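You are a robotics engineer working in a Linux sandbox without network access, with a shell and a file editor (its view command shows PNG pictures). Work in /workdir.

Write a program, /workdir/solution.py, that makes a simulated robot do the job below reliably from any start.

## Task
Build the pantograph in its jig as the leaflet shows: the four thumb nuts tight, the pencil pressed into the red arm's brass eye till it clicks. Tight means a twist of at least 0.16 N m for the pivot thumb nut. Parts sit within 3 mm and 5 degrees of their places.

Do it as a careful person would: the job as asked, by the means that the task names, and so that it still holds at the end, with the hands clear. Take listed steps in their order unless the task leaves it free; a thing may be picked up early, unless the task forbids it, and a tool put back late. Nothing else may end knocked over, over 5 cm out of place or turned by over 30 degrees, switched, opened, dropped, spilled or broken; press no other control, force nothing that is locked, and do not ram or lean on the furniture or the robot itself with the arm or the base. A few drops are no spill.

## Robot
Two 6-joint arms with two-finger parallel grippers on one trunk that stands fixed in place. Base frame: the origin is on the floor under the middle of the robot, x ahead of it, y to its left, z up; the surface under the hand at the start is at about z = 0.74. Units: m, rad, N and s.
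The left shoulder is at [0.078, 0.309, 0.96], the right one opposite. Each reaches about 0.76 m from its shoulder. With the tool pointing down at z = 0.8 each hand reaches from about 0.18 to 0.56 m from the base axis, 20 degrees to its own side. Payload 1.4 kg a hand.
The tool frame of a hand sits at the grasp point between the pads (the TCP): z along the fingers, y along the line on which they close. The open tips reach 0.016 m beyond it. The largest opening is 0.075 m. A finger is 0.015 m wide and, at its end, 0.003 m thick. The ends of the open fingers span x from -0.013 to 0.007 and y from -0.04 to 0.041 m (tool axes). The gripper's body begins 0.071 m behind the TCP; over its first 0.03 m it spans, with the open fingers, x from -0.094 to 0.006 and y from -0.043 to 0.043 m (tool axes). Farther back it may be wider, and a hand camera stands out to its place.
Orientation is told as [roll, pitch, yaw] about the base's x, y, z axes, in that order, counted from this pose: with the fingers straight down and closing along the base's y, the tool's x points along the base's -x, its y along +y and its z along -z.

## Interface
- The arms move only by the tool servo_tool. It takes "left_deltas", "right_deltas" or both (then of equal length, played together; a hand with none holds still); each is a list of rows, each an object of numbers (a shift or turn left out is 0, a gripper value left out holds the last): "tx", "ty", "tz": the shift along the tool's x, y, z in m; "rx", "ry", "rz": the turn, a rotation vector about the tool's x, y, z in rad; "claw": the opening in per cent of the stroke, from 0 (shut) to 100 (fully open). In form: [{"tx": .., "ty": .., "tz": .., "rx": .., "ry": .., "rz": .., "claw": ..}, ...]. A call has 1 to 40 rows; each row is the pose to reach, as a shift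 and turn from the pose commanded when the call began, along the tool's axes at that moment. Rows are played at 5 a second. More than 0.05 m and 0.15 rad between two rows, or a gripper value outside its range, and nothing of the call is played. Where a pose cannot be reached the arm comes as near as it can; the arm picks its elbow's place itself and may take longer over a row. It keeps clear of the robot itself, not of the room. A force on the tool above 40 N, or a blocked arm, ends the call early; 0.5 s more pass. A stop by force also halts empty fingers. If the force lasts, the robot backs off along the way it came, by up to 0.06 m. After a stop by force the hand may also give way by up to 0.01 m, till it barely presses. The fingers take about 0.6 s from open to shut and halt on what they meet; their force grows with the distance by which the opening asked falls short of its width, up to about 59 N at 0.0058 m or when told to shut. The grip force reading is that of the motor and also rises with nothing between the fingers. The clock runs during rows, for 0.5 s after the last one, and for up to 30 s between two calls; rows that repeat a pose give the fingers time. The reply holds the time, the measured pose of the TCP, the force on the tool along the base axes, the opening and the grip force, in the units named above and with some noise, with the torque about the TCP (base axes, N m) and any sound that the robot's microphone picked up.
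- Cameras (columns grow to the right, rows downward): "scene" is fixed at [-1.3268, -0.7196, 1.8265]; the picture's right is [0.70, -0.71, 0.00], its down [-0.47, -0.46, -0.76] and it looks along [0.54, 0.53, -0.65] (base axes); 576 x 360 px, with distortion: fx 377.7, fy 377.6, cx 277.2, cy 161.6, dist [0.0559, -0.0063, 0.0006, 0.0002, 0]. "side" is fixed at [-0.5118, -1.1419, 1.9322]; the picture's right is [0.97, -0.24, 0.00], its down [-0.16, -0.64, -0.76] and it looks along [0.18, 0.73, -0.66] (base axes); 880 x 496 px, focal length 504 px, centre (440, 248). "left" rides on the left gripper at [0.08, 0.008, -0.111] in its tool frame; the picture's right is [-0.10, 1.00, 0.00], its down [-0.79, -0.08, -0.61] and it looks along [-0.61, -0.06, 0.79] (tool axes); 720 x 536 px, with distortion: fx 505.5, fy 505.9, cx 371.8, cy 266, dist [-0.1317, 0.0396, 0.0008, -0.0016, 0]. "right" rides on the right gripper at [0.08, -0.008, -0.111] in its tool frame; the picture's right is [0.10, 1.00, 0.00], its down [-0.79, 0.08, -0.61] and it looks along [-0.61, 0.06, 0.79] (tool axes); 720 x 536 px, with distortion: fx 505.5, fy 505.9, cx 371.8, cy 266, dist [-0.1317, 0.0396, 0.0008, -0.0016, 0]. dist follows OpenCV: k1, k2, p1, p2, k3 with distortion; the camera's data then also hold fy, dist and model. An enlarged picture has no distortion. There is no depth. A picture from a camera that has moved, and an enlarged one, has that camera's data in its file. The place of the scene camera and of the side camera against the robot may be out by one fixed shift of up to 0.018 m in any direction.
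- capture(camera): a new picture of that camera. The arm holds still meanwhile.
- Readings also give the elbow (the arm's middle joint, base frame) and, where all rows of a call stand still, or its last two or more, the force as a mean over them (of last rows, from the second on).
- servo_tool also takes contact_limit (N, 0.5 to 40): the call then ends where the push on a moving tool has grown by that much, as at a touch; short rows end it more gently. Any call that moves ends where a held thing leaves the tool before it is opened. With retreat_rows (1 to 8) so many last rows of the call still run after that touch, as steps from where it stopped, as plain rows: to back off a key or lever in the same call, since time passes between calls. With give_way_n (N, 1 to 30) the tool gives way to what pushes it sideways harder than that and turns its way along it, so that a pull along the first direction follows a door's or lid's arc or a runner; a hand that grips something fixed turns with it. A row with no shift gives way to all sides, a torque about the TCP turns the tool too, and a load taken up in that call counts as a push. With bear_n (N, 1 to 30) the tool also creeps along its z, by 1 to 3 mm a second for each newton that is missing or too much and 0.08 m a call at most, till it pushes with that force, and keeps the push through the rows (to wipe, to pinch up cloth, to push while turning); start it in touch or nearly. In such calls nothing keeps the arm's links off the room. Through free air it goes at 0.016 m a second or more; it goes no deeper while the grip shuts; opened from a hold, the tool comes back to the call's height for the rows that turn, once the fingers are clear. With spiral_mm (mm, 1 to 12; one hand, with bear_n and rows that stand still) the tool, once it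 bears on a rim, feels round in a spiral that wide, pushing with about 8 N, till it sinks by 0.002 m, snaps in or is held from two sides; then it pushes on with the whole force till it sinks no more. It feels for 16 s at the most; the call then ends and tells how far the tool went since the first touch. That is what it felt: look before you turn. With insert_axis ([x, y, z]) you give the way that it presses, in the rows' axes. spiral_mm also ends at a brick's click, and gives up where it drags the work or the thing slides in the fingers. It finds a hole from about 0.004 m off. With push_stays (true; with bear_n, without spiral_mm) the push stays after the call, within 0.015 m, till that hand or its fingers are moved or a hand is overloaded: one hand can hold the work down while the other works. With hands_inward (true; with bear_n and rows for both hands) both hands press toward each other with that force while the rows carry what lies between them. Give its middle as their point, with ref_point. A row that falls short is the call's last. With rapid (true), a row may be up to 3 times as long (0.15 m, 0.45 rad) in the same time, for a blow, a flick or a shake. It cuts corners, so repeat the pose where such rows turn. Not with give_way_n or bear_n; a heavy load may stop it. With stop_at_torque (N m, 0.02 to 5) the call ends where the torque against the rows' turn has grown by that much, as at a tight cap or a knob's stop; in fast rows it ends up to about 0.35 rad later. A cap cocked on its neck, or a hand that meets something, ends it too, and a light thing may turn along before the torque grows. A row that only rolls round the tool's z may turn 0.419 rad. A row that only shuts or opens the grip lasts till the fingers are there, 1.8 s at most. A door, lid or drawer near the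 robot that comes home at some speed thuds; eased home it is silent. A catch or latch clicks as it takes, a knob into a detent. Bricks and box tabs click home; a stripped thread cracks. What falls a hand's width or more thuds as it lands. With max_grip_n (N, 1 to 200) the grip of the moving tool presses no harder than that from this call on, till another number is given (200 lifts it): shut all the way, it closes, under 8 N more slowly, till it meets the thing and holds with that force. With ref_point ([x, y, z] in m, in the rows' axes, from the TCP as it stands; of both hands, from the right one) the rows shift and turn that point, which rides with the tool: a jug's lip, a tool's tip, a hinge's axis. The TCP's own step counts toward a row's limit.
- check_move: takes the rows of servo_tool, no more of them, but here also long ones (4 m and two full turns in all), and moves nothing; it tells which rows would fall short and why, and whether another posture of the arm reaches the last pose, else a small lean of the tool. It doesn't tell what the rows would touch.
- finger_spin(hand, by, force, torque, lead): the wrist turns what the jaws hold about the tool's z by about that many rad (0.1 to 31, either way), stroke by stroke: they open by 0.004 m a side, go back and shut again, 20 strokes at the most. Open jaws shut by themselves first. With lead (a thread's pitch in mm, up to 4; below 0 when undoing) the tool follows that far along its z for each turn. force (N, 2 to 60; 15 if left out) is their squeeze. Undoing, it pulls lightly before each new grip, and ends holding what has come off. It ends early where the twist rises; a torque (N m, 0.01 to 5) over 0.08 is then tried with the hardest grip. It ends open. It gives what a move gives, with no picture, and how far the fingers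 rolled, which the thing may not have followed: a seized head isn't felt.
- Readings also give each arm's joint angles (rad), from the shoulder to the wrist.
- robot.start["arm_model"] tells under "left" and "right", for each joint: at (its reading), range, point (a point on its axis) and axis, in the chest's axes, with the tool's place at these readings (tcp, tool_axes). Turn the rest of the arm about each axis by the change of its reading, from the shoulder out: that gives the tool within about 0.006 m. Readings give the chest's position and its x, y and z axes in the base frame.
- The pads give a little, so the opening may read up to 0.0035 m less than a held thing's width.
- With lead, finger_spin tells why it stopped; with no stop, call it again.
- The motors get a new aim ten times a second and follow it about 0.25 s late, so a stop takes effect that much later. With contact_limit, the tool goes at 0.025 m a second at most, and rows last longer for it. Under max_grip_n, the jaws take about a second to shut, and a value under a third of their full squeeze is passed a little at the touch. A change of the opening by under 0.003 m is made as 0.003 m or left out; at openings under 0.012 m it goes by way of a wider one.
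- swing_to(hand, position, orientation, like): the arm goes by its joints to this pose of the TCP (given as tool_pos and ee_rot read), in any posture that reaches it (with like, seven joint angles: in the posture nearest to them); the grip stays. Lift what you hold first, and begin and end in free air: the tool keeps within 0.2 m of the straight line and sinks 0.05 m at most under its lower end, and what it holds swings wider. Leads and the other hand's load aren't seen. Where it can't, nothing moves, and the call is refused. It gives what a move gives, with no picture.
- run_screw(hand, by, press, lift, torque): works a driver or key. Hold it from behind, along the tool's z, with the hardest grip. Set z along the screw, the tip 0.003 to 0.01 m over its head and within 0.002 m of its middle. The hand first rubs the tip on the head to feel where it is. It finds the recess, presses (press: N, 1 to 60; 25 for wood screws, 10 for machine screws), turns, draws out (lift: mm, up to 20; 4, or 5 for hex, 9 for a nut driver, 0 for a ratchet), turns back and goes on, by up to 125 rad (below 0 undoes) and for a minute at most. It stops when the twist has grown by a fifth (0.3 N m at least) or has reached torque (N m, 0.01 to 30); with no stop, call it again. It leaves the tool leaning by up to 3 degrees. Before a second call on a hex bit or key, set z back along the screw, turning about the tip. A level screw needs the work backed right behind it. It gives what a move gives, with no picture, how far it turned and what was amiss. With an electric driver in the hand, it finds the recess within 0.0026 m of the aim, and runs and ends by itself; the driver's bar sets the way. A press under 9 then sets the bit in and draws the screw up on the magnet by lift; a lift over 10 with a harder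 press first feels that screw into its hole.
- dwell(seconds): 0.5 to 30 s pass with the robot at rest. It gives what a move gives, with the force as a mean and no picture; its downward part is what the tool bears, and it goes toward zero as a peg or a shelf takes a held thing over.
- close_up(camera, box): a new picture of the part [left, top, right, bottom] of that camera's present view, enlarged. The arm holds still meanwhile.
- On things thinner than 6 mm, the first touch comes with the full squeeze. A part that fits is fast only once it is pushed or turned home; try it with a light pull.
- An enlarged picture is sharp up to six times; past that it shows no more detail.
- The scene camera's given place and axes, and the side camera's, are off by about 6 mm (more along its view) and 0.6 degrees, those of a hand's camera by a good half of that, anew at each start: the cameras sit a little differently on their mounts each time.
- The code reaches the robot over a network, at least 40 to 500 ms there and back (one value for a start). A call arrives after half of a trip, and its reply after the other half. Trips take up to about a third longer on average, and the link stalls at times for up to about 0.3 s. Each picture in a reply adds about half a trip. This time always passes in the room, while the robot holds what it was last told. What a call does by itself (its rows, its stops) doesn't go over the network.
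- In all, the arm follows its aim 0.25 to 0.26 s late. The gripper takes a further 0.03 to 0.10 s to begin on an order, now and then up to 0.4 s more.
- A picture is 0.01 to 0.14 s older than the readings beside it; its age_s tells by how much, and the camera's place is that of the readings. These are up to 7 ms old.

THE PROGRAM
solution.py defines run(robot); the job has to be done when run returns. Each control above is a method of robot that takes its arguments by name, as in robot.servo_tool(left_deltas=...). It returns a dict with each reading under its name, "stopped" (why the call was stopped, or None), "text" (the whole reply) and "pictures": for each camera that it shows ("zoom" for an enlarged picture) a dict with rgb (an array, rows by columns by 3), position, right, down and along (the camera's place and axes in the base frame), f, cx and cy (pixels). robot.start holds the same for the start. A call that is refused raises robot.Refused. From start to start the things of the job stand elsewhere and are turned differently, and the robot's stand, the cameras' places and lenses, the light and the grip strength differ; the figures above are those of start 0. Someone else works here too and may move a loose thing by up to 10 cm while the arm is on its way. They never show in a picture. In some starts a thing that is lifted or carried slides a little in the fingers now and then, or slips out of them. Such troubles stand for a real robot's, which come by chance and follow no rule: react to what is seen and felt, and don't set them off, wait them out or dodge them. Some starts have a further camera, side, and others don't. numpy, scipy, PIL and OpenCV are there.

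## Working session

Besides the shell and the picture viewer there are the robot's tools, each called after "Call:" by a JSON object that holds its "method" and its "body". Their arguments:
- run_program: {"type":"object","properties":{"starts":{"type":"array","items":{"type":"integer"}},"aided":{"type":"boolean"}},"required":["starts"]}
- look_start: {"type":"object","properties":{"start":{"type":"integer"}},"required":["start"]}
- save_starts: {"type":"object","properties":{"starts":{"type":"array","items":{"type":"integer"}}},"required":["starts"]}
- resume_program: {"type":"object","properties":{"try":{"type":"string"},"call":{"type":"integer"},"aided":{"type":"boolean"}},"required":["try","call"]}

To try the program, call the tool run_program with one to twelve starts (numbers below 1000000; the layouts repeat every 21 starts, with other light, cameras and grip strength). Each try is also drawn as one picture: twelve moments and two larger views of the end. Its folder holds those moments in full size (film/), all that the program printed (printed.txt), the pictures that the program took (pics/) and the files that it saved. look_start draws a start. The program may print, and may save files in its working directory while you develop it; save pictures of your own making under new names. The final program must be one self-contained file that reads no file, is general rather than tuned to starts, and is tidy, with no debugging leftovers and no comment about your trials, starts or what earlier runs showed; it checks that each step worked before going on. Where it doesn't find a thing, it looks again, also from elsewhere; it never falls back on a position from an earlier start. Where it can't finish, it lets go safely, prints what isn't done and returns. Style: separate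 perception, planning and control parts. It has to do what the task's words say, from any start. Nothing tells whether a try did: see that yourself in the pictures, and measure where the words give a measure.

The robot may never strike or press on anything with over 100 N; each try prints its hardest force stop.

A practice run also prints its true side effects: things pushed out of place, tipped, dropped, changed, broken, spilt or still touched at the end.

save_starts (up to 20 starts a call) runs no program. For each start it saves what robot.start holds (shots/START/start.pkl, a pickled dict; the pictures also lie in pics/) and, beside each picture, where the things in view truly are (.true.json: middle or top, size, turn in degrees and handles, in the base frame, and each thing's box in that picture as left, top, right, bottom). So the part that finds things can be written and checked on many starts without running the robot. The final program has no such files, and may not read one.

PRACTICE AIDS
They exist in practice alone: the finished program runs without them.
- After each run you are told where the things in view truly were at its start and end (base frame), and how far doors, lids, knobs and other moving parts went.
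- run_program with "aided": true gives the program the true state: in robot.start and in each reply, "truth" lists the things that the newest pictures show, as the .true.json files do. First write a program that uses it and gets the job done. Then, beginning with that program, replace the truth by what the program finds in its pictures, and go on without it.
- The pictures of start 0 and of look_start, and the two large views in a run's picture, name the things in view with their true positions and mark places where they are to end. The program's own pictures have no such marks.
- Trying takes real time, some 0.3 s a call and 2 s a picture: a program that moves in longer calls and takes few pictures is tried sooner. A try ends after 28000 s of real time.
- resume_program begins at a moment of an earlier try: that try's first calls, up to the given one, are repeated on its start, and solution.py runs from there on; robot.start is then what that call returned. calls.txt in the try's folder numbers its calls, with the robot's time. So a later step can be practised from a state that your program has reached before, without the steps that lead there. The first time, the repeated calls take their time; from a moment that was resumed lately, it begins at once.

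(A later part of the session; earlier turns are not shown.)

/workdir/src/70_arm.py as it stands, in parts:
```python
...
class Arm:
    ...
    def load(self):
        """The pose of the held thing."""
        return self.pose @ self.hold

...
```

```bash
cd /workdir; cat src/20_things.py src/25_robot.py; cat dev/h.py
```

```text
# ----------------------------------------------------------------------------
# The things of the job. The jig's frame lies on its top, in the tracer post's socket.
# A part's frame lies in the middle of its underside.
# ----------------------------------------------------------------------------

TABLE = 0.74
JIG_THICKNESS = 0.02
PITCH = 0.14
RISE = PITCH * np.sin(np.radians(50))
SEAT = {"tracer": np.array([0, 0, 0.0]), "left": np.array([RISE, 0.09, 0]),
        "right": np.array([RISE, -0.09, 0]), "far": np.array([2 * RISE, 0, 0]),
        "anchor": np.array([0, 0.18, 0]), "pencil": np.array([0, -0.18, 0])}
POST_SEATS = ("far", "left", "right", "tracer")
BOARD = np.array([[RISE - 0.135, -0.215, 0], [RISE + 0.135, -0.215, 0],
                  [RISE + 0.135, 0.215, 0], [RISE - 0.135, 0.215, 0]])
SCREWS = np.array([[-0.01475, 0.09, 0], [-0.01475, -0.09, 0], [RISE + 0.12, 0.2, 0], [RISE + 0.12, -0.2, 0]])
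PROP = pose((0.040, -0.146, 0), rz(np.radians(40)))
WORK_AREA = np.array([[-0.2, -0.56], [0.48, 0.54]])
CLUTTER_HEIGHT = 0.22

SHOULDER = 0.030
STUD_TOP = 0.054
ARM_THICKNESS = 0.006
NUT_HEIGHT = 0.014
NUT_WIDTH = 0.026
WHEEL = 0.009
REST_TOP = TABLE + 0.016


def stud(top, chamfer, tip):
    return (Round("steel", SHOULDER, top - chamfer, 0.00275, ends=(False, False)),
            Round("steel", top - chamfer, top, 0.00275, tip, ends=(False, True)))


def bar(stuff, holes, eye=(), shrink=0.0):
    """An arm with holes at the given pitches from its middle, and perhaps the two rims of an eye. A dark one looks smaller."""
    rims = [(hole, 0.0033) for hole in holes] + [(1, radius) for radius in eye]
    return Shape(Block(stuff, -2 * PITCH * holes[0] + 0.024 - 2 * shrink, 0.018 - shrink, 0, ARM_THICKNESS),
                 *(Mark((PITCH * hole, 0, ARM_THICKNESS), radius) for hole, radius in rims))


COLLAR = 0.041
PENCIL = (Round("gold", COLLAR, 0.056, 0.008, creases=True), Round("gold", 0.015, COLLAR, 0.00375, ends=(False, False)),
          Round("gold", 0.056, 0.081, 0.00375, ends=(False, True), creases=True),
          Round("wood", 0, 0.015, 0.0003, 0.00375, creases=True))
SHAPES = {
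    "pivot post": Shape(Block("black", 0.0177, 0.0177, 0.008, SHOULDER, DARK, 0.0008),
                        Round("white", 0.002, 0.008, 0.0042, 0.005, ends=(False, False)),
                        Round("white", 0, 0.002, 0.002, 0.0042, ends=(False, False)), *stud(STUD_TOP, 0.0012, 0.0018)),
    "tracer post": Shape(Block("gold", 0.0177, 0.0177, 0.008, SHOULDER, ANY, 0.0008),
                         Round("steel", 0, 0.008, 0.0001, 0.0042, ends=(False, False)), *stud(STUD_TOP, 0.0012, 0.0018)),
    "anchor block": Shape(Block("teal", 0.032, 0.032, 0, SHOULDER, ANY, 0.0008, creases=True), *stud(0.046, 0.002, 0.0016)),
    "thumb nut": Shape(Round("white", 0.0045, NUT_HEIGHT, 0.0128, ends=(True, False)),
                       Round("white", 0, 0.0045, 0.008, ends=(True, False), creases=True),
                       Mark(Z * NUT_HEIGHT, 0.01225), Mark(Z * NUT_HEIGHT, 0.0039),
                       Mark(Z * 0.0137, 0.0128, -1), Mark(0 * Z, 0.0039, -1), roughness=0.00025),
    "anchor arm": bar("yellow", (-1, 0, 1)),
    "link arm": bar("blue", (-0.5, 0.5), shrink=0.0002),
    "pencil arm": bar("red", (-1, 0), eye=(0.004, 0.0085)),
    "pencil": Shape(*PENCIL),
    "pencil in stand": Shape(*PENCIL, Block("brown", 0.044, 0.044, -0.003, 0.041)),
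    "pencil stand": Shape(Block("brown", 0.044, 0.044, -0.003, 0.041)),
    "post holder": Shape(Block("brown", 0.1, 0.13, 0, 0.018)),
    "board": Shape(Block("wood", 0.27, 0.43, -JIG_THICKNESS, 0)),
    "rail": Shape(Block("brown", 0.016, 0.06, -0.008, 0)),
    "prop": Shape(Block("brown", 0.024, 0.03, 0, 0.02, DARK)),
}
BARS = ("anchor arm", "link arm", "pencil arm")
POSTS = ("pivot post", "tracer post")
PEGS = POSTS + ("anchor block",)


SEATED = -0.016
LOWER, UPPER, TOP = SEATED + SHOULDER + ARM_THICKNESS * np.arange(3)
Step = namedtuple("Step", "name kind place studs")


def bar_step(name, kind, height, *studs, end=None):
    first, last = SEAT[end or studs[0]], SEAT[studs[-1]]
    return Step(name, kind, pose((first + last) / 2 + Z * height, rz(heading(first - last))), studs)


NUT_STEPS = [Step(seat + " nut", "thumb nut", pose(SEAT[seat] + Z * TOP), (seat,)) for seat in POST_SEATS]
LEAFLET = (
    [Step(seat, "pivot post", pose(SEAT[seat] + Z * SEATED), ()) for seat in ("far", "left", "right")],
    [Step(seat, kind, pose(SEAT[seat] + Z * SEATED), ()) for seat, kind in (("anchor", "anchor block"), ("tracer", "tracer post"))],
    [bar_step("yellow arm", "anchor arm", LOWER, "anchor", "left", "far"),
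     bar_step("lower link", "link arm", LOWER, "tracer", "right")],
    [bar_step("red arm", "pencil arm", UPPER, "right", "far", end="pencil"),
     bar_step("upper link", "link arm", UPPER, "tracer", "left")],
    NUT_STEPS,
    [Step("pencil", "pencil", pose(SEAT["pencil"] + Z * (TOP - COLLAR)), ())],
    [Step(step.studs[0] + " joint", "joint", step.place, step.studs) for step in NUT_STEPS])
# ----------------------------------------------------------------------------
# The robot: its gripper's shape and its arms' kinematics
# ----------------------------------------------------------------------------

STROKE = 0.075
FINGER_PIECES = [np.array(points) / 1000 for points in (
    [(7.3, 0, 12.8), (7.3, 2.2, 12.8), (-7, 0, 15), (-7, 3, 15), (7.5, 0, -16), (7.5, 7, -16),
     (-31, 0, -16), (-31, 6, -16)],
    [(7.5, 0, -16), (7.5, 7, -16), (-31, 0, -16), (-31, 6, -16), (8, 0, -71), (8, 24, -71), (8, 24, -55),
     (-66, 0, -50), (-66, 8, -50), (-94, 0, -66), (-94, 12, -66)])]
FINGER_SOLIDS = {side: [Solid(piece * (1, side, 1)) for piece in FINGER_PIECES] for side in (-1, 1)}
PALM = Solid(box_corners((-0.096, -0.048, -0.105), (0.010, 0.048, -0.068)))
RAIL = Solid(box_corners((-0.02, -0.075, -0.09), (0.011, 0.075, -0.066)))
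WRIST = Solid(box_corners((-0.085, -0.04, -0.21), (-0.005, 0.04, -0.105)))
CAMERA_BODY = Solid(box_corners((-0.016, -0.02, -0.022), (0.008, 0.02, 0.003))).at(pose((0.08, 0, -0.111), ry(-0.657)))
HAND_OUTLINE = np.vstack([skin(PALM, 0.03), skin(RAIL, 0.03), skin(WRIST, 0.04), skin(CAMERA_BODY, 0.03),
                          box_corners((0, -0.045, -0.03), (0, 0.045, 0.015))])

HARD_RANGE = np.array([[-2.58, 3.01], [-1.53, 2.05], [0.45, 3.05], [-1.53, 1.53], [0.04, 3.1], [-2.05, 2.05]])
JOINT_RANGE = HARD_RANGE + np.outer([0.03, 0.05, 0.11, 0.04, 0.04, 0.04], [1, -1])
LINKS = np.array([(0.02, 0, 0), (0, 0, 0.264), (-0.06, 0, 0.245), (0, 0, 0.074), (0, 0, 0), (0.044, 0, 0.1663)])
LINK_MASSES = ((1, 1.4, (0, 0, 0.13)), (2, 1.0, (-0.05, 0, 0.12)), (3, 0.45, (0, 0, 0.05)),
               (4, 0.4, (0, 0, 0)), (5, 0.8, (0, 0, 0.07)))


def fingers(opening):
    return [solid.at(pose(Y * side * opening / 2)) for side in (-1, 1) for solid in FINGER_SOLIDS[side]]


def finger_edges(opening):
    """The fingers' outer front edges and their ends, in the tool's frame."""
    parts = []
    for side in (-1, 1):
        tip, knee, bend, root = (np.array([(7.25, 1.57, 12.8), (7.3, 6.8, -16.4), (7.5, 7.2, -16.4), (7.55, 23.3, -54.9)])
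                                 / 1000 + Y * opening / 2) * (1, side, 1)
        parts += [line_edges(tip, knee, -side * Y, 14, DARK, 0.08), line_edges(bend, root, -side * Y, 14, DARK, 0.12),
                  line_edges(tip, tip - side * Y * 0.002, -Z, 3, DARK, 0.3)]
    return join(parts)


def tool_turn(yaw, lean):
    """Fingers down, then leaning ahead by lean with the camera behind and low, then turned by yaw."""
    return rz(yaw) @ ry(-lean) @ DOWN


class Chain:
    """An arm's six joints, as the motors' readings have them."""

    def __init__(self, side, shoulder):
        self.side, self.shoulder = side, np.array(shoulder, float)
        self.axes = np.array([Z * side, Y, Y, Y, X * side, Z * side])

    def frames(self, q):
        s, T, frames = self.side, pose(self.shoulder), []
        for R, link in zip((rz(s * q[0]), ry(q[1]), ry(q[2]), ry(q[3]), rx(s * (q[4] - np.pi / 2)), rz(s * q[5])), LINKS):
            frames.append(pose(T[:3, 3], T[:3, :3] @ R))
            T = pose(apply(frames[-1], link), frames[-1][:3, :3])
        return np.array(frames + [T])

    def tool(self, q):
        return self.frames(q)[6]

    def jacobian(self, q, point=(0, 0, 0)):
        """How a point of the tool shifts and turns with each joint, in the base's axes."""
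        frames = self.frames(q)
        axes = np.einsum("jab,jb->ja", frames[:6, :3, :3], self.axes)
        return np.vstack([np.cross(axes, apply(frames[6], point) - frames[:6, :3, 3]).T, axes.T])

    def weight(self, q):
        """The torque of the arm's own weight on each joint."""
        frames = self.frames(q)
        axes = np.einsum("jab,jb->ja", frames[:6, :3, :3], self.axes)
        torque = np.zeros(6)
        for link, mass, centre in LINK_MASSES:
            arm = apply(frames[link], centre) - frames[:6, :3, 3]
            torque += 9.81 * mass * (arm[:, 0] * axes[:, 1] - arm[:, 1] * axes[:, 0]) * (np.arange(6) <= link)
        return torque

    def body_room(self, q):
        """How far the hand is from the plate and the foot on which the arm stands."""
        x, y, z = (apply(self.tool(q), HAND_OUTLINE) - self.shoulder).T
        plate = np.maximum.reduce([x - 0.12, -self.side * y - 0.148, abs(z + 0.1265) - 0.0075])
        return min(plate.min(), np.maximum(np.hypot(x, y) - 0.05, z - 0.051).min())

    def joints(self, T):
        """Joint angles for tool poses. A pose out of reach gives a straight elbow."""
        R = T[..., :3, :3]
        wrist = T[..., :3, 3] - R @ LINKS[5] - self.shoulder
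        azimuth = np.arctan2(wrist[..., 1], wrist[..., 0])
        c, s = np.cos(azimuth)[..., None], np.sin(azimuth)[..., None]
        out, across, up = c * R[..., 0, :] + s * R[..., 1, :], c * R[..., 1, :] - s * R[..., 0, :], R[..., 2, :]
        pitch = np.arctan2(out[..., 2], up[..., 2]) % (2 * np.pi)
        c, s = np.cos(pitch)[..., None], np.sin(pitch)[..., None]
        first, last = c * out - s * up, s * out + c * up
        roll, spin = np.arctan2(-across[..., 2], last[..., 2]), np.arctan2(-first[..., 1], first[..., 0])
        r = np.hypot(wrist[..., 0], wrist[..., 1]) - LINKS[0, 0] - LINKS[3, 2] * np.sin(pitch)
        z = wrist[..., 2] - LINKS[3, 2] * np.cos(pitch)
        upper, lower = LINKS[1, 2], norm(LINKS[2])
        bend = np.arccos(np.clip((r * r + z * z - upper ** 2 - lower ** 2) / (2 * upper * lower), -1, 1))
        shoulder = np.arctan2(r, z) - np.arctan2(lower * np.sin(bend), upper + lower * np.cos(bend))
        elbow = bend + np.arctan2(-LINKS[2, 0], LINKS[2, 2])
        return np.stack([self.side * azimuth, shoulder, elbow, pitch - shoulder - elbow,
                         self.side * roll + np.pi / 2, self.side * spin], -1)


def joint_room(q):
    """How far the joints are from their nearest limit."""
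    return np.minimum(q - JOINT_RANGE[:, 0], JOINT_RANGE[:, 1] - q).min(-1)
import sys; sys.path.insert(0,'/workdir/dev')
sys.dont_write_bytecode=True
import panto
from panto import *
import traceback
exec(open('/workdir/dev/dbg.py').read())
class Spy:
    def __init__(s,robot,n=0):
        s.r=robot; s.n=n; s.npic=0; s.start=robot.start; s.Refused=robot.Refused; s.log=[]; s.clock=0; s.truth=robot.start.get('truth')
    def __getattr__(s,name):
        if name.startswith('__'): raise AttributeError(name)
        f=getattr(s.r,name)
        def call(**kw):
            r=f(**kw); s.n+=1; s.npic+=name in('capture','close_up')
            s.clock=r.get('clock',s.clock); s.truth=r.get('truth',s.truth)
            s.log.append((s.n,name,kw,{k:v for k,v in r.items() if k!='pictures'}))
            return r
        return call
def checkpoint(w,label):
    spy=w.arms[0].robot
    for a in w.arms: a.robot=None
    pickle.dump((spy.n,w),open(f'ck_{label}.pkl','wb'))
    for a in w.arms: a.robot=spy
    print(f'[ck {label} call {spy.n} t={spy.clock:.0f}]')
def restore(robot,path):
    n,w=pickle.load(open(path,'rb'))
    spy=Spy(robot,n)
    for a in w.arms: a.robot=spy; a.__dict__.setdefault('clicked',False); a.__dict__.setdefault('in_step',True)
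    return spy,w
def savelog(spy): pickle.dump(spy.log,open('log.pkl','wb'))
def mm(v): return np.round(np.array(v)*1000,1)
def describe(T):
    return f'{mm(T[:3,3])} yaw {np.degrees(heading(T[:3,0])):.0f} tilt {np.degrees(np.arccos(np.clip(T[2,2],-1,1))):.1f}'
def tooldesc(T):
    return f'{mm(T[:3,3])} lean {np.degrees(np.arccos(np.clip(-T[2,2],-1,1))):.0f} yaw {np.degrees(heading(T[:3,1]))-90:.0f}'
def seat_pose(S,name): return S.jig@pose(SEAT[name]-Z*JIG_THICKNESS)
def near_truth(spy,kind,p):
    ts=[t for t in (spy.truth or []) if kind in t['name']]
    return min(ts,key=lambda t:norm(np.array(t['centre'])-p)) if ts else None
def tr(spy,kind,p):
    t=near_truth(spy,kind,p)
    return t and (t['centre'],t['yaw'],t['tilt'],t['foot_top_z'])
def extra(r):
    return ' | '.join(l for l in r['text'].split('\n') if not any(l.startswith(k) for k in('left_','right_','chest','clock','right joints','left joints','stops so far')))
def choose(w,kind,goal):
    ms=[(plan_move(w.scene,w.arms,t,goal),t) for t in w.scene.loose(kind)]
    ms=[x for x in ms if x[0]]
    return min(ms,key=lambda x:x[0].cost)
def say(step,t,m):
    print(step.name,m.arm.name,'final' if m.final else 'RELAY',round(m.cost,1),m.grasp.width,tooldesc(t.pose@m.grasp.tool),'->',tooldesc(m.goal@m.grasp.tool))
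def heldpic(arm):
    tp=tool_picture(arm,arm.last_picture); return draw(tp,[(shown(tp,arm.held.shape,arm.hold),(0,0,255))])
def seenpic(w,arm,t):
    p=w.scene.view(arm,arm.last_picture); return draw(p,[(shown(p,t.shape,t.pose),(0,0,255))])
def small(ims,n,name,k=0.5): montage([cv2.resize(i,None,fx=k,fy=k,interpolation=cv2.INTER_AREA) for i in ims],n,name)
def get(w,step,ims):
    for k in range(3):
        try: return get1(w,step,ims)
        except Trouble as e:
            print('TROUBLE',e)
            for a in w.arms:
                if not a.parked: a.move(shifted(a.pose,Z*0.04))
def get1(w,step,ims):
    goal=w.scene.jig@step.place
    while True:
        m,t=choose(w,step.kind,goal); w.inspect(m.arm,t,t.pose@m.grasp.tool)
        m,t=choose(w,step.kind,goal); say(step,t,m); arm=m.arm
        ex=w.examine
        def spyex(arm,t):
            try: ex(arm,t)
            finally: ims.append(seenpic(w,arm,t)); print(' seen',describe(t.pose))
        w.examine=spyex
        try: w.pick(t,m)
        finally: del w.examine
        fit=w.carry(arm,m.goal,0.04); ims.append(heldpic(arm))
        print(' held',arm.opening,round(fit.support,2),fit.count,mm(to_twist(arm.hold@m.grasp.tool)))
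        if m.final: return m,t
        w.lay_down(arm,m.goal); w.let_go(arm)
def trace(w,spy):
    """Prints what the skills do."""
    import functools
    def wrapm(cls,name,after):
        f=getattr(cls,name)
        if hasattr(f,'orig'): f=f.orig
        def g(self,*a,**k):
            r=f(self,*a,**k); after(self,r,*a); return r
        g.orig=f; setattr(cls,name,g)
    def pre(): return f'[{spy.n} {spy.clock:.0f}s]'
    wrapm(Worker,'check_hold',lambda s,fit,arm:print(pre(),'  hold',round(fit.support,2),fit.count,mm(to_twist(arm.hold@arm.grasp.tool)),arm.opening))
    def worked(arm,r,stages,point,*a):
        T=arm.load; print(pre(),'  work',mm(apply(inv(w.scene.jig),apply(T,point))),'tilt',round(np.degrees(np.arccos(np.clip(T[2,2],-1,1))),1),spy.log[-1][3][arm.name+'_contact_force'],extra(spy.log[-1][3]))
    wrapm(Arm,'work',worked)
    def ran(arm,r,*a):
        kw=spy.log[-1][2]; rep=spy.log[-1][3]
        if kw.get('max_grip_n')==TURNING_GRIP: print(pre(),'  stroke',arm.twist,arm.opening,rep[arm.name+'_contact_force'],extra(rep))
        elif extra(rep): print(pre(),'  note',extra(rep))
    wrapm(Arm,'run',ran)
def short(T): return f'{np.round(T[:3,3]*1000).astype(int)} L{np.degrees(np.arccos(np.clip(-T[2,2],-1,1))):.0f} y{np.degrees(wrap(heading(T[:3,1])-np.pi/2)):.0f}'
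def watch(job,spy,pics=True):
    """Logs what the job does, saves checkpoints and overlay pictures."""
    def pre(): return f'[{spy.n} {spy.clock:.0f}s]'
    def wrapm(cls,name,before=None,after=None):
        f=getattr(cls,name); f=getattr(f,'orig',f)
        def g(self,*a,**k):
            if before: before(self,*a)
            try: r=f(self,*a,**k)
            except Exception as e:
                if not isinstance(e,(Trouble,spy.Refused)) and not getattr(e,'told',0): e.told=1; print('CRASH'); traceback.print_exc(file=sys.stdout)
                raise
            if after: after(self,r,*a)
            return r
        g.orig=f; setattr(cls,name,g)
    def wrapf(name,after):
        f=getattr(panto,name); f=getattr(f,'orig',f)
        def g(*a,**k):
            r=f(*a,**k); after(r,*a); return r
        g.orig=f; setattr(panto,name,g)
    os.makedirs('o',exist_ok=True)
    def save(tag,im): cv2.imwrite(f'o/{spy.n:04d}_{tag}.jpg',im)
    def ck(self,step):
        checkpoint(self,f'{spy.n}')
        print(pre(),'STEP',step.name,flush=True); savelog(spy)
    wrapm(Job,'perform',ck)
    wrapm(Job,'regroup',lambda s,step:print(pre(),'REGROUP',[(a.name,a.held and a.held.kind,a.opening) for a in s.arms if not a.parked]))
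    wrapm(Worker,'prepare',None,lambda s,r:print(pre(),'prepared',describe(s.scene.jig),[(t.kind[:8],round(t.score,2),*np.round(t.middle[:2]*100).astype(int).tolist()) for t in s.scene.things]))
    wrapm(Worker,'survey',lambda s,*a:print(pre(),'survey'))
    wrapm(Worker,'seek',lambda s,k,p,e:print(pre(),'seek',mm(p)))
    wrapm(Worker,'inspect',None,lambda s,r,arm,t,*a:None if t in r else print(pre(),' inspect: not seen',t.kind,mm(t.middle),t in s.scene.things))
    wrapm(Worker,'pick',lambda s,t,m:print(pre(),' pick',t.kind,round(t.score,2),m.arm.name,'final' if m.final else 'RELAY',round(m.cost,1),m.grasp.width,'rough'*m.grasp.rough,short(t.pose@m.grasp.tool),'->',m.goal is not None and short(m.goal@m.grasp.tool),'lying'*int(t.pose[2,2]<0.9)))
    wrapm(Worker,'press',lambda s,p,*a:print(pre(),' press',mm(apply(inv(s.scene.jig),p))))
    wrapm(Worker,'drag',lambda s,t,p:print(pre(),' drag',t.kind,round(t.score,2),p.press.arm.name,short(p.tools[0]),'->',short(p.tools[-1]),'lying'*int(t.pose[2,2]<0.9)))
    wrapm(Worker,'lean_on',None,lambda s,r,p,*a:print(pre(),'  leaning',p.arm.name,mm(apply(inv(s.scene.jig),apply(p.arm.pose,p.tip))),spy.log[-1][3][p.arm.name+'_contact_force']))
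    wrapm(Scene,'locate_hand',None,lambda s,r,arm,pic:None if r else print(pre(),'  nofix'))
    def measured(s,fit,pic,mat,t):
        if fit is None: print(pre(),'  measure hidden'); save('meas',draw(pic,[(shown(pic,t.shape,t.pose),(0,0,255))])); return
        print(pre(),'  measure',t.kind,round(fit.support,2),fit.count,mm(fit.pose[:3,3]-t.pose[:3,3]),describe(fit.pose))
        save('meas',draw(pic,[(shown(pic,t.shape,fit.pose),(0,0,255))]))
    wrapm(Scene,'measure',None,measured)
    def seated(s,fit,pic,t,T):
        print(pre(),'  seated',t.kind,round(fit.support,2),fit.count,mm(apply(fit.pose,t.shape.middle)-apply(T,t.shape.middle)))
        save('seat',draw(pic,[(shown(pic,t.shape,fit.pose),(0,0,255))]))
    wrapm(Scene,'measure_seated',None,seated)
    def occupied(s,peg,arm,pics,probe):
        print(pre(),'  occupant',peg and describe(inv(s.jig)@peg.pose))
        if peg: save('occ',draw(pics[-1],[(shown(pics[-1],peg.shape,peg.pose),(0,0,255))]))
    wrapm(Scene,'occupant',None,occupied)
    def held(fit,arm,data):
        d=to_twist(fit.pose@arm.grasp.tool)
        print(pre(),'  hold',round(fit.support,2),fit.count,mm(d[:3]),np.round(np.degrees(d[3:]),1),arm.opening)
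        tp=tool_picture(arm,data); save('hold',draw(tp,[(shown(tp,arm.held.shape,fit.pose),(0,0,255))]))
    wrapf('locate_held',held)
    def worked(arm,r,stages,point,*a):
        T=arm.load; print(pre(),'  work',mm(apply(inv(job.scene.jig),apply(T,point))),'tilt',round(np.degrees(np.arccos(np.clip(T[2,2],-1,1))),1),spy.log[-1][3][arm.name+'_contact_force'],extra(spy.log[-1][3]))
    wrapm(Arm,'work',None,worked)
    strokes=[]
    def ran(arm,r,*a):
        rep=spy.log[-1][3]
        if extra(rep): print(pre(),'  note',extra(rep)[:200])
    wrapm(Arm,'run',None,ran)
    wrapf('plan_strokes',lambda p,*a:(strokes.clear(),print(pre(),' strokes',p and (p.arm.name,np.round(np.degrees(p[2:]))))))
    tw=getattr(Fitter.twist,'orig',Fitter.twist)
    def twist(arm,stroke,pad):
        n=len(spy.log); r=tw(arm,stroke,pad); rep=spy.log[n][3]
        strokes.append(f"{rep[arm.name+'_ft_torque'][2]:.2f}"+(f'!{np.linalg.norm(stroke-arm.q,axis=1).argmin()}/{len(stroke)}' if r else ''))
        if r and extra(rep).count('|'): print(pre(),'  note',extra(rep)[:250])
        return r
    twist.orig=tw; Fitter.twist=staticmethod(twist)
    ic=getattr(Fitter.is_caught,'orig',Fitter.is_caught)
    def caught(arm):
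        st,way,mv,seen=arm.load,ahead_of(arm),arm.move,[]
        def move(*a,**k):
            mv(*a,**k); d=(arm.load-st)[:3,3]; seen.append((mm([d@way,d@np.cross(Z,way),d[2]]),spy.log[-1][3][arm.name+'_contact_force']))
        arm.move=move
        try: r=ic(arm)
        finally: del arm.move
        print(pre(),'  nudge',r,'from z',mm(st[2,3]-job.scene.jig[2,3]),*seen[0]); return r
    caught.orig=ic; Fitter.is_caught=staticmethod(caught)
    tg=getattr(Fitter.tighten,'orig',Fitter.tighten)
    def tighten(s,*a):
        try: return tg(s,*a)
        finally: print(pre(),'  twists',' '.join(strokes))
    tighten.orig=tg; Fitter.tighten=tighten
def dump_cases(job,spy):
    """Saves the state at each perception call, to be run again offline."""
    import zlib
    os.makedirs('cases',exist_ok=True)
    def put(tag,pic,**kw):
        saved=[(a.robot,a.last_picture) for a in job.arms]
        for a in job.arms: a.robot=a.last_picture=None
        d=dict(kw,job=job,n=spy.n,npic=spy.npic,tag=tag,pose=pic and pic.pose,hidden=pic and pic.hidden)
        open(f'cases/{spy.n:04d}_{tag}.z','wb').write(zlib.compress(pickle.dumps(d),1))
        for a,(r,l) in zip(job.arms,saved): a.robot,a.last_picture=r,l
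    def hook(cls,name,f):
        g=getattr(cls,name)
        def h(*a,**k): f(*a,**k); return g(*a,**k)
        h.orig=getattr(g,'orig',g); setattr(cls,name,h)
    hook(Scene,'search',lambda s,arm,pic,kinds,*a,**k:put('search',pic,arm=arm,kinds=tuple(kinds),caller=sys._getframe(2).f_code.co_name))
    hook(Scene,'measure',lambda s,pic,mat,t:put('measure',pic,thing=t,T=t.pose))
    hook(Scene,'measure_seated',lambda s,pic,t,T,*a,**k:put('seated',pic,thing=t,T=T))
    hook(panto,'locate_held',lambda arm,data:put('held',None,arm=arm))
def case(run,n,tag=''):
    import zlib,types
    f=n if isinstance(n,str) else glob.glob(f'/workdir/runs/{run}/cases/{n:04d}_{tag}*.z')[0]
    c=types.SimpleNamespace(**pickle.loads(zlib.decompress(open(f,'rb').read())))
    c.run=run; c.data=load_pic(pic_files(run)[c.npic-1]); c.scene=c.job.scene
    if c.pose is not None: c.pic=Picture(c.data,c.pose); c.pic.hidden=c.hidden
    return c
def pic_files(run): return sorted((f for f in glob.glob(f'/workdir/runs/{run}/pics/*.png') if not os.path.basename(f).startswith('000_')),key=lambda f:int(os.path.basename(f).split('_')[0]))
def load_pic(f):
    d=json.load(open(f[:-4]+'.json')); d['rgb']=cv2.imread(f)[...,::-1].copy(); return d
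def play(robot,path=None,until=None,most=None):
    if most: panto.MOST_FAILURES=most
    if path:
        spy,job=restore(robot,path); job.__dict__.setdefault('misses',0)
    else:
        spy=Spy(robot); job=Job(spy)
    watch(job,spy); dump_cases(job,spy)
    if until:
        ns=Job.next_step
        Job.next_step=lambda s:None if until in s.done else ns(s)
    try:
        job.build(); job.withdraw()
    except Exception:
        traceback.print_exc(file=sys.stdout)
    savelog(spy)
    out=sys.stdout
    print(' '*6000+'RESULT',f'{spy.clock:.0f}s',dict(job.failures),'undone',[s.name for g in LEAFLET for s in g if s.name not in job.done])
def peek_drag():
    """Takes pictures before and after the stroke of a drag."""
    dr=Worker.drag
    def drag(self,thing,plan):
        arm=plan.press.arm; run=Arm.run
        def spyrun(a,route,*x,**k):
            if k.get('forces') is not None:
                p=self.scene.view(a,a.picture()); print('  touch at',mm(apply(a.pose,plan.press.tip)-thing.middle),np.round(a.q,3))
                cv2.imwrite(f'o/{a.robot.n:04d}_touch.jpg',draw(p,[(shown(p,thing.shape,thing.pose),(0,0,255))]))
                run(a,route,*x,**k)
                p=self.scene.view(a,a.picture()); cv2.imwrite(f'o/{a.robot.n:04d}_after.jpg',draw(p,[]))
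            else: run(a,route,*x,**k)
        Arm.run=spyrun
        try: dr(self,thing,plan)
        finally: Arm.run=run
    Worker.drag=drag
```

```bash
cd /workdir; cat dev/lg2.py; ls runs/055_start86; python dev/lg2.py 055_start86 183 192; python - <<'E'
import pickle,numpy as np
s=pickle.load(open('shots/2/start.pkl','rb'))
m=s['arm_model']['right']
for k,v in m.items(): print(k,np.round(np.array(v,float),4).tolist())
print(s['chest position'])
E
cat src/45_calibration.py
```

```text
exec(open('/workdir/dev/h.py').read())
np.set_printoptions(precision=4,suppress=True,linewidth=200)
run,a,b=sys.argv[1],int(sys.argv[2]),int(sys.argv[3])
log=pickle.load(open(f'/workdir/runs/{run}/log.pkl','rb'))
for n,name,kw,r in log:
    if a<=n<=b and name in('servo_tool','swing_to'):
        side='right' if 'right_deltas' in kw or kw.get('hand')=='right' else 'left'
        rows=kw.get(side+'_deltas',[])
        print(n,name[:5],side[0],len(rows),rows and rows[-1].get('claw') and round(rows[-1]['claw']),np.round(np.array(r[side+'_tool_pos'])*1000,1),np.round(np.delete(r[side+'_joint angles'],2),2),r[side+'_contact_force'],r[side+'_opening'],extra(r)[:90])
calls.txt
cases
ck_143.pkl
ck_153.pkl
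ck_170.pkl
film
film.png
log.pkl
o
pics
printed.txt
solution.py
183 servo r 23 100 [781.1 -71.8 839.8] [ 0.3   1.48  0.74 -0.44  1.8   1.65] [-0.7, 0.4, 1.8] 0.075 
185 servo r 15 None [784.9 -65.7 820.6] [ 0.3   1.59  0.58 -0.4   1.79  1.65] [-2.7, -1.2, 2.7] 0.075 
186 servo r 1 None [785.5 -67.9 822.6] [ 0.3   1.59  0.59 -0.41  1.8   1.65] [-0.3, 0.0, -0.6] 0.075 
187 servo r 5 None [781.8 -69.2 805.1] [ 0.3   1.61  0.6  -0.42  1.8   1.65] [-4.8, -1.4, 3.5] 0.0749 
189 servo r 25 None [ 721.3 -110.4  797.4] [0.27 1.21 1.02 0.04 1.81 1.6 ] [2.8, 1.1, -2.0] 0.075 
191 servo r 5 None [ 720.9 -106.3  842.3] [0.28 1.12 0.99 0.15 1.8  1.6 ] [-0.8, -0.2, -2.0] 0.075 
192 servo r 20 100 [ 540.3 -162.6  921.8] [0.28 0.88 0.78 1.19 1.59 0.11] [-0.9, -0.8, -3.1] 0.075 
at [-0.4634, 0.1035, 0.0, 1.7755, 1.2699, 1.583, -0.455]
range [[-2.5831, 3.0194], [-1.5359, 2.0595], [0.0, 0.0], [0.0349, 3.0543], [-1.5359, 1.5359], [0.0349, 3.1067], [-2.0595, 2.0595]]
point [[0.06, -0.3, -0.0409], [0.0779, -0.3089, 0.0], [0.0779, -0.3089, 0.0], [0.1023, -0.3211, 0.2626], [0.3274, -0.4336, 0.2454], [0.3622, -0.451, 0.1712], [0.3265, -0.4337, 0.1361]]
axis [[0.0, 0.0, 1.0], [0.447, 0.8945, 0.0], [0.0, 0.0, 0.0], [0.447, 0.8945, 0.0], [0.447, 0.8945, 0.0], [-0.8945, 0.447, 0.0073], [-0.012, -0.0077, -0.9999]]
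slides [0.0, 0.0, 0.0, 0.0, 0.0, 0.0, 0.0]
tcp [0.2809, -0.4343, 0.0057]
tool_axes [[-0.9999, 0.0085, 0.0119], [0.0084, 0.9999, -0.0078], [-0.012, -0.0077, -0.9999]]
[-0.0001, 0.0002, 0.9601]
# ----------------------------------------------------------------------------
# Perception: where a hand truly is. A Kalman filter learns from the pictures how each
# arm differs from its readings.
# ----------------------------------------------------------------------------

PLAY = np.array([3.7, 1, 1, 1, 2, 1.4]) / 1000
WORK_POINT = np.array([0.42, 0, 0.8])


class Calibration:
    """Joint offsets, flex under weight, gear play, base and camera poses, and a local remainder."""
    OFFSET, FLEX, SLACK, BASE, CAMERA, LOCAL = (slice(6 * k, 6 * k + 6) for k in range(6))
    LOCAL_SPREAD = spread(0.0015, 0.0025)

    def __init__(self, chain, mount):
        self.chain, self.mount = chain, mount
        self.x = np.zeros(36)
        self.x[self.FLEX] = np.array([0, 0.6, 0.3, 3, 3, 0]) / 1000
        self.x[self.SLACK] = np.array([3.7, 0.9, 0, 0, 2, 1.4]) / 1000
        self.P = np.diag(np.r_[15, 25, 25, 55, 40, 55, 0.1, 0.6, 1.5, 4, 4, 0.1, 0.8, 0.5, 0.5, 0.7, 0.7, 0.5,
                               40, 40, 8, 7, 7, 50, 3, 3, 3, 6, 6, 6, np.zeros(6)] ** 2) / 1e6
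        self.P[self.LOCAL, self.LOCAL] = self.LOCAL_SPREAD
        self.last = self.last_fix = None

    def base(self, x):
        return pose(WORK_POINT) @ from_twist(x[self.BASE]) @ pose(-WORK_POINT)

    def tool(self, q, slack, x=None, weight=None):
        x = self.x if x is None else x
        weight = self.chain.weight(q) if weight is None else weight
        T = self.base(x) @ self.chain.tool(q + x[self.OFFSET] + x[self.FLEX] * weight + x[self.SLACK] * slack)
        return pose(T[:3, 3] + x[self.LOCAL][:3], rot(x[self.LOCAL][3:]) @ T[:3, :3])

    def camera(self, q, slack, x=None, weight=None):
        x = self.x if x is None else x
        return self.tool(q, slack, x, weight) @ self.mount @ from_twist(x[self.CAMERA])

    def motors(self, T):
        """The readings at which the tool stands at T, with the gear play centred; T may hold many poses."""
        x, T = self.x, np.array(T)
        T[..., :3, 3] -= x[self.LOCAL][:3]
        T[..., :3, :3] = rot(-x[self.LOCAL][3:]) @ T[..., :3, :3]
        q = self.chain.joints(inv(self.base(x)) @ T) - x[self.OFFSET]
        if q.ndim > 1:
            return q - x[self.FLEX] * (0, 10, 5.5, 0.4, 0, 0)
        return q - x[self.FLEX] * self.chain.weight(q - x[self.FLEX] * self.chain.weight(q))

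    def drift(self, q):
        """Forgets the local remainder by as much as the hand has moved."""
        T = self.chain.tool(q)
        step = to_twist(inv(T if self.last is None else self.last) @ T)
        keep = np.exp(-0.03 - (norm(step[:3]) + 0.15 * norm(step[3:])) / 0.4)
        self.last = T
        scale = np.ones(36)
        scale[self.LOCAL] = keep
        self.x, self.P = self.x * scale, self.P * np.outer(scale, scale)
        self.P[self.LOCAL, self.LOCAL] += (1 - keep ** 2) * self.LOCAL_SPREAD

    def sensitivity(self, q, slack, body):
        """How a body's apparent pose, in its own axes, changes with each parameter."""
        weight = self.chain.weight(q)
        seen = inv(self.camera(q, slack, self.x, weight)) @ body
        columns = [inv(body) @ self.camera(q, slack, self.x + 1e-6 * d, weight) @ seen for d in np.eye(36)]
        return -1e6 * np.array([(T[0, 3], T[1, 3], T[2, 3], T[2, 1], T[0, 2], T[1, 0]) for T in columns]).T

    def doubt(self, H):
        return H @ self.P @ H.T

    def learn(self, H, covariance, miss, information):
        """Takes in a fit that was made with the prior covariance and ended miss away from the prior."""
        stiffness = np.linalg.inv(covariance)
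        gain = self.P @ H.T @ stiffness
        self.x = self.x + gain @ miss
        self.P = self.P - gain @ (covariance - np.linalg.inv(stiffness + information)) @ gain.T
        self.P = (self.P + self.P.T) / 2

    def observe(self, H, miss, noise):
        gain = self.P @ H.T @ np.linalg.inv(self.doubt(H) + noise)
        self.x, self.P = self.x + gain @ miss, self.P - gain @ H @ self.P
        self.P = (self.P + self.P.T) / 2
```

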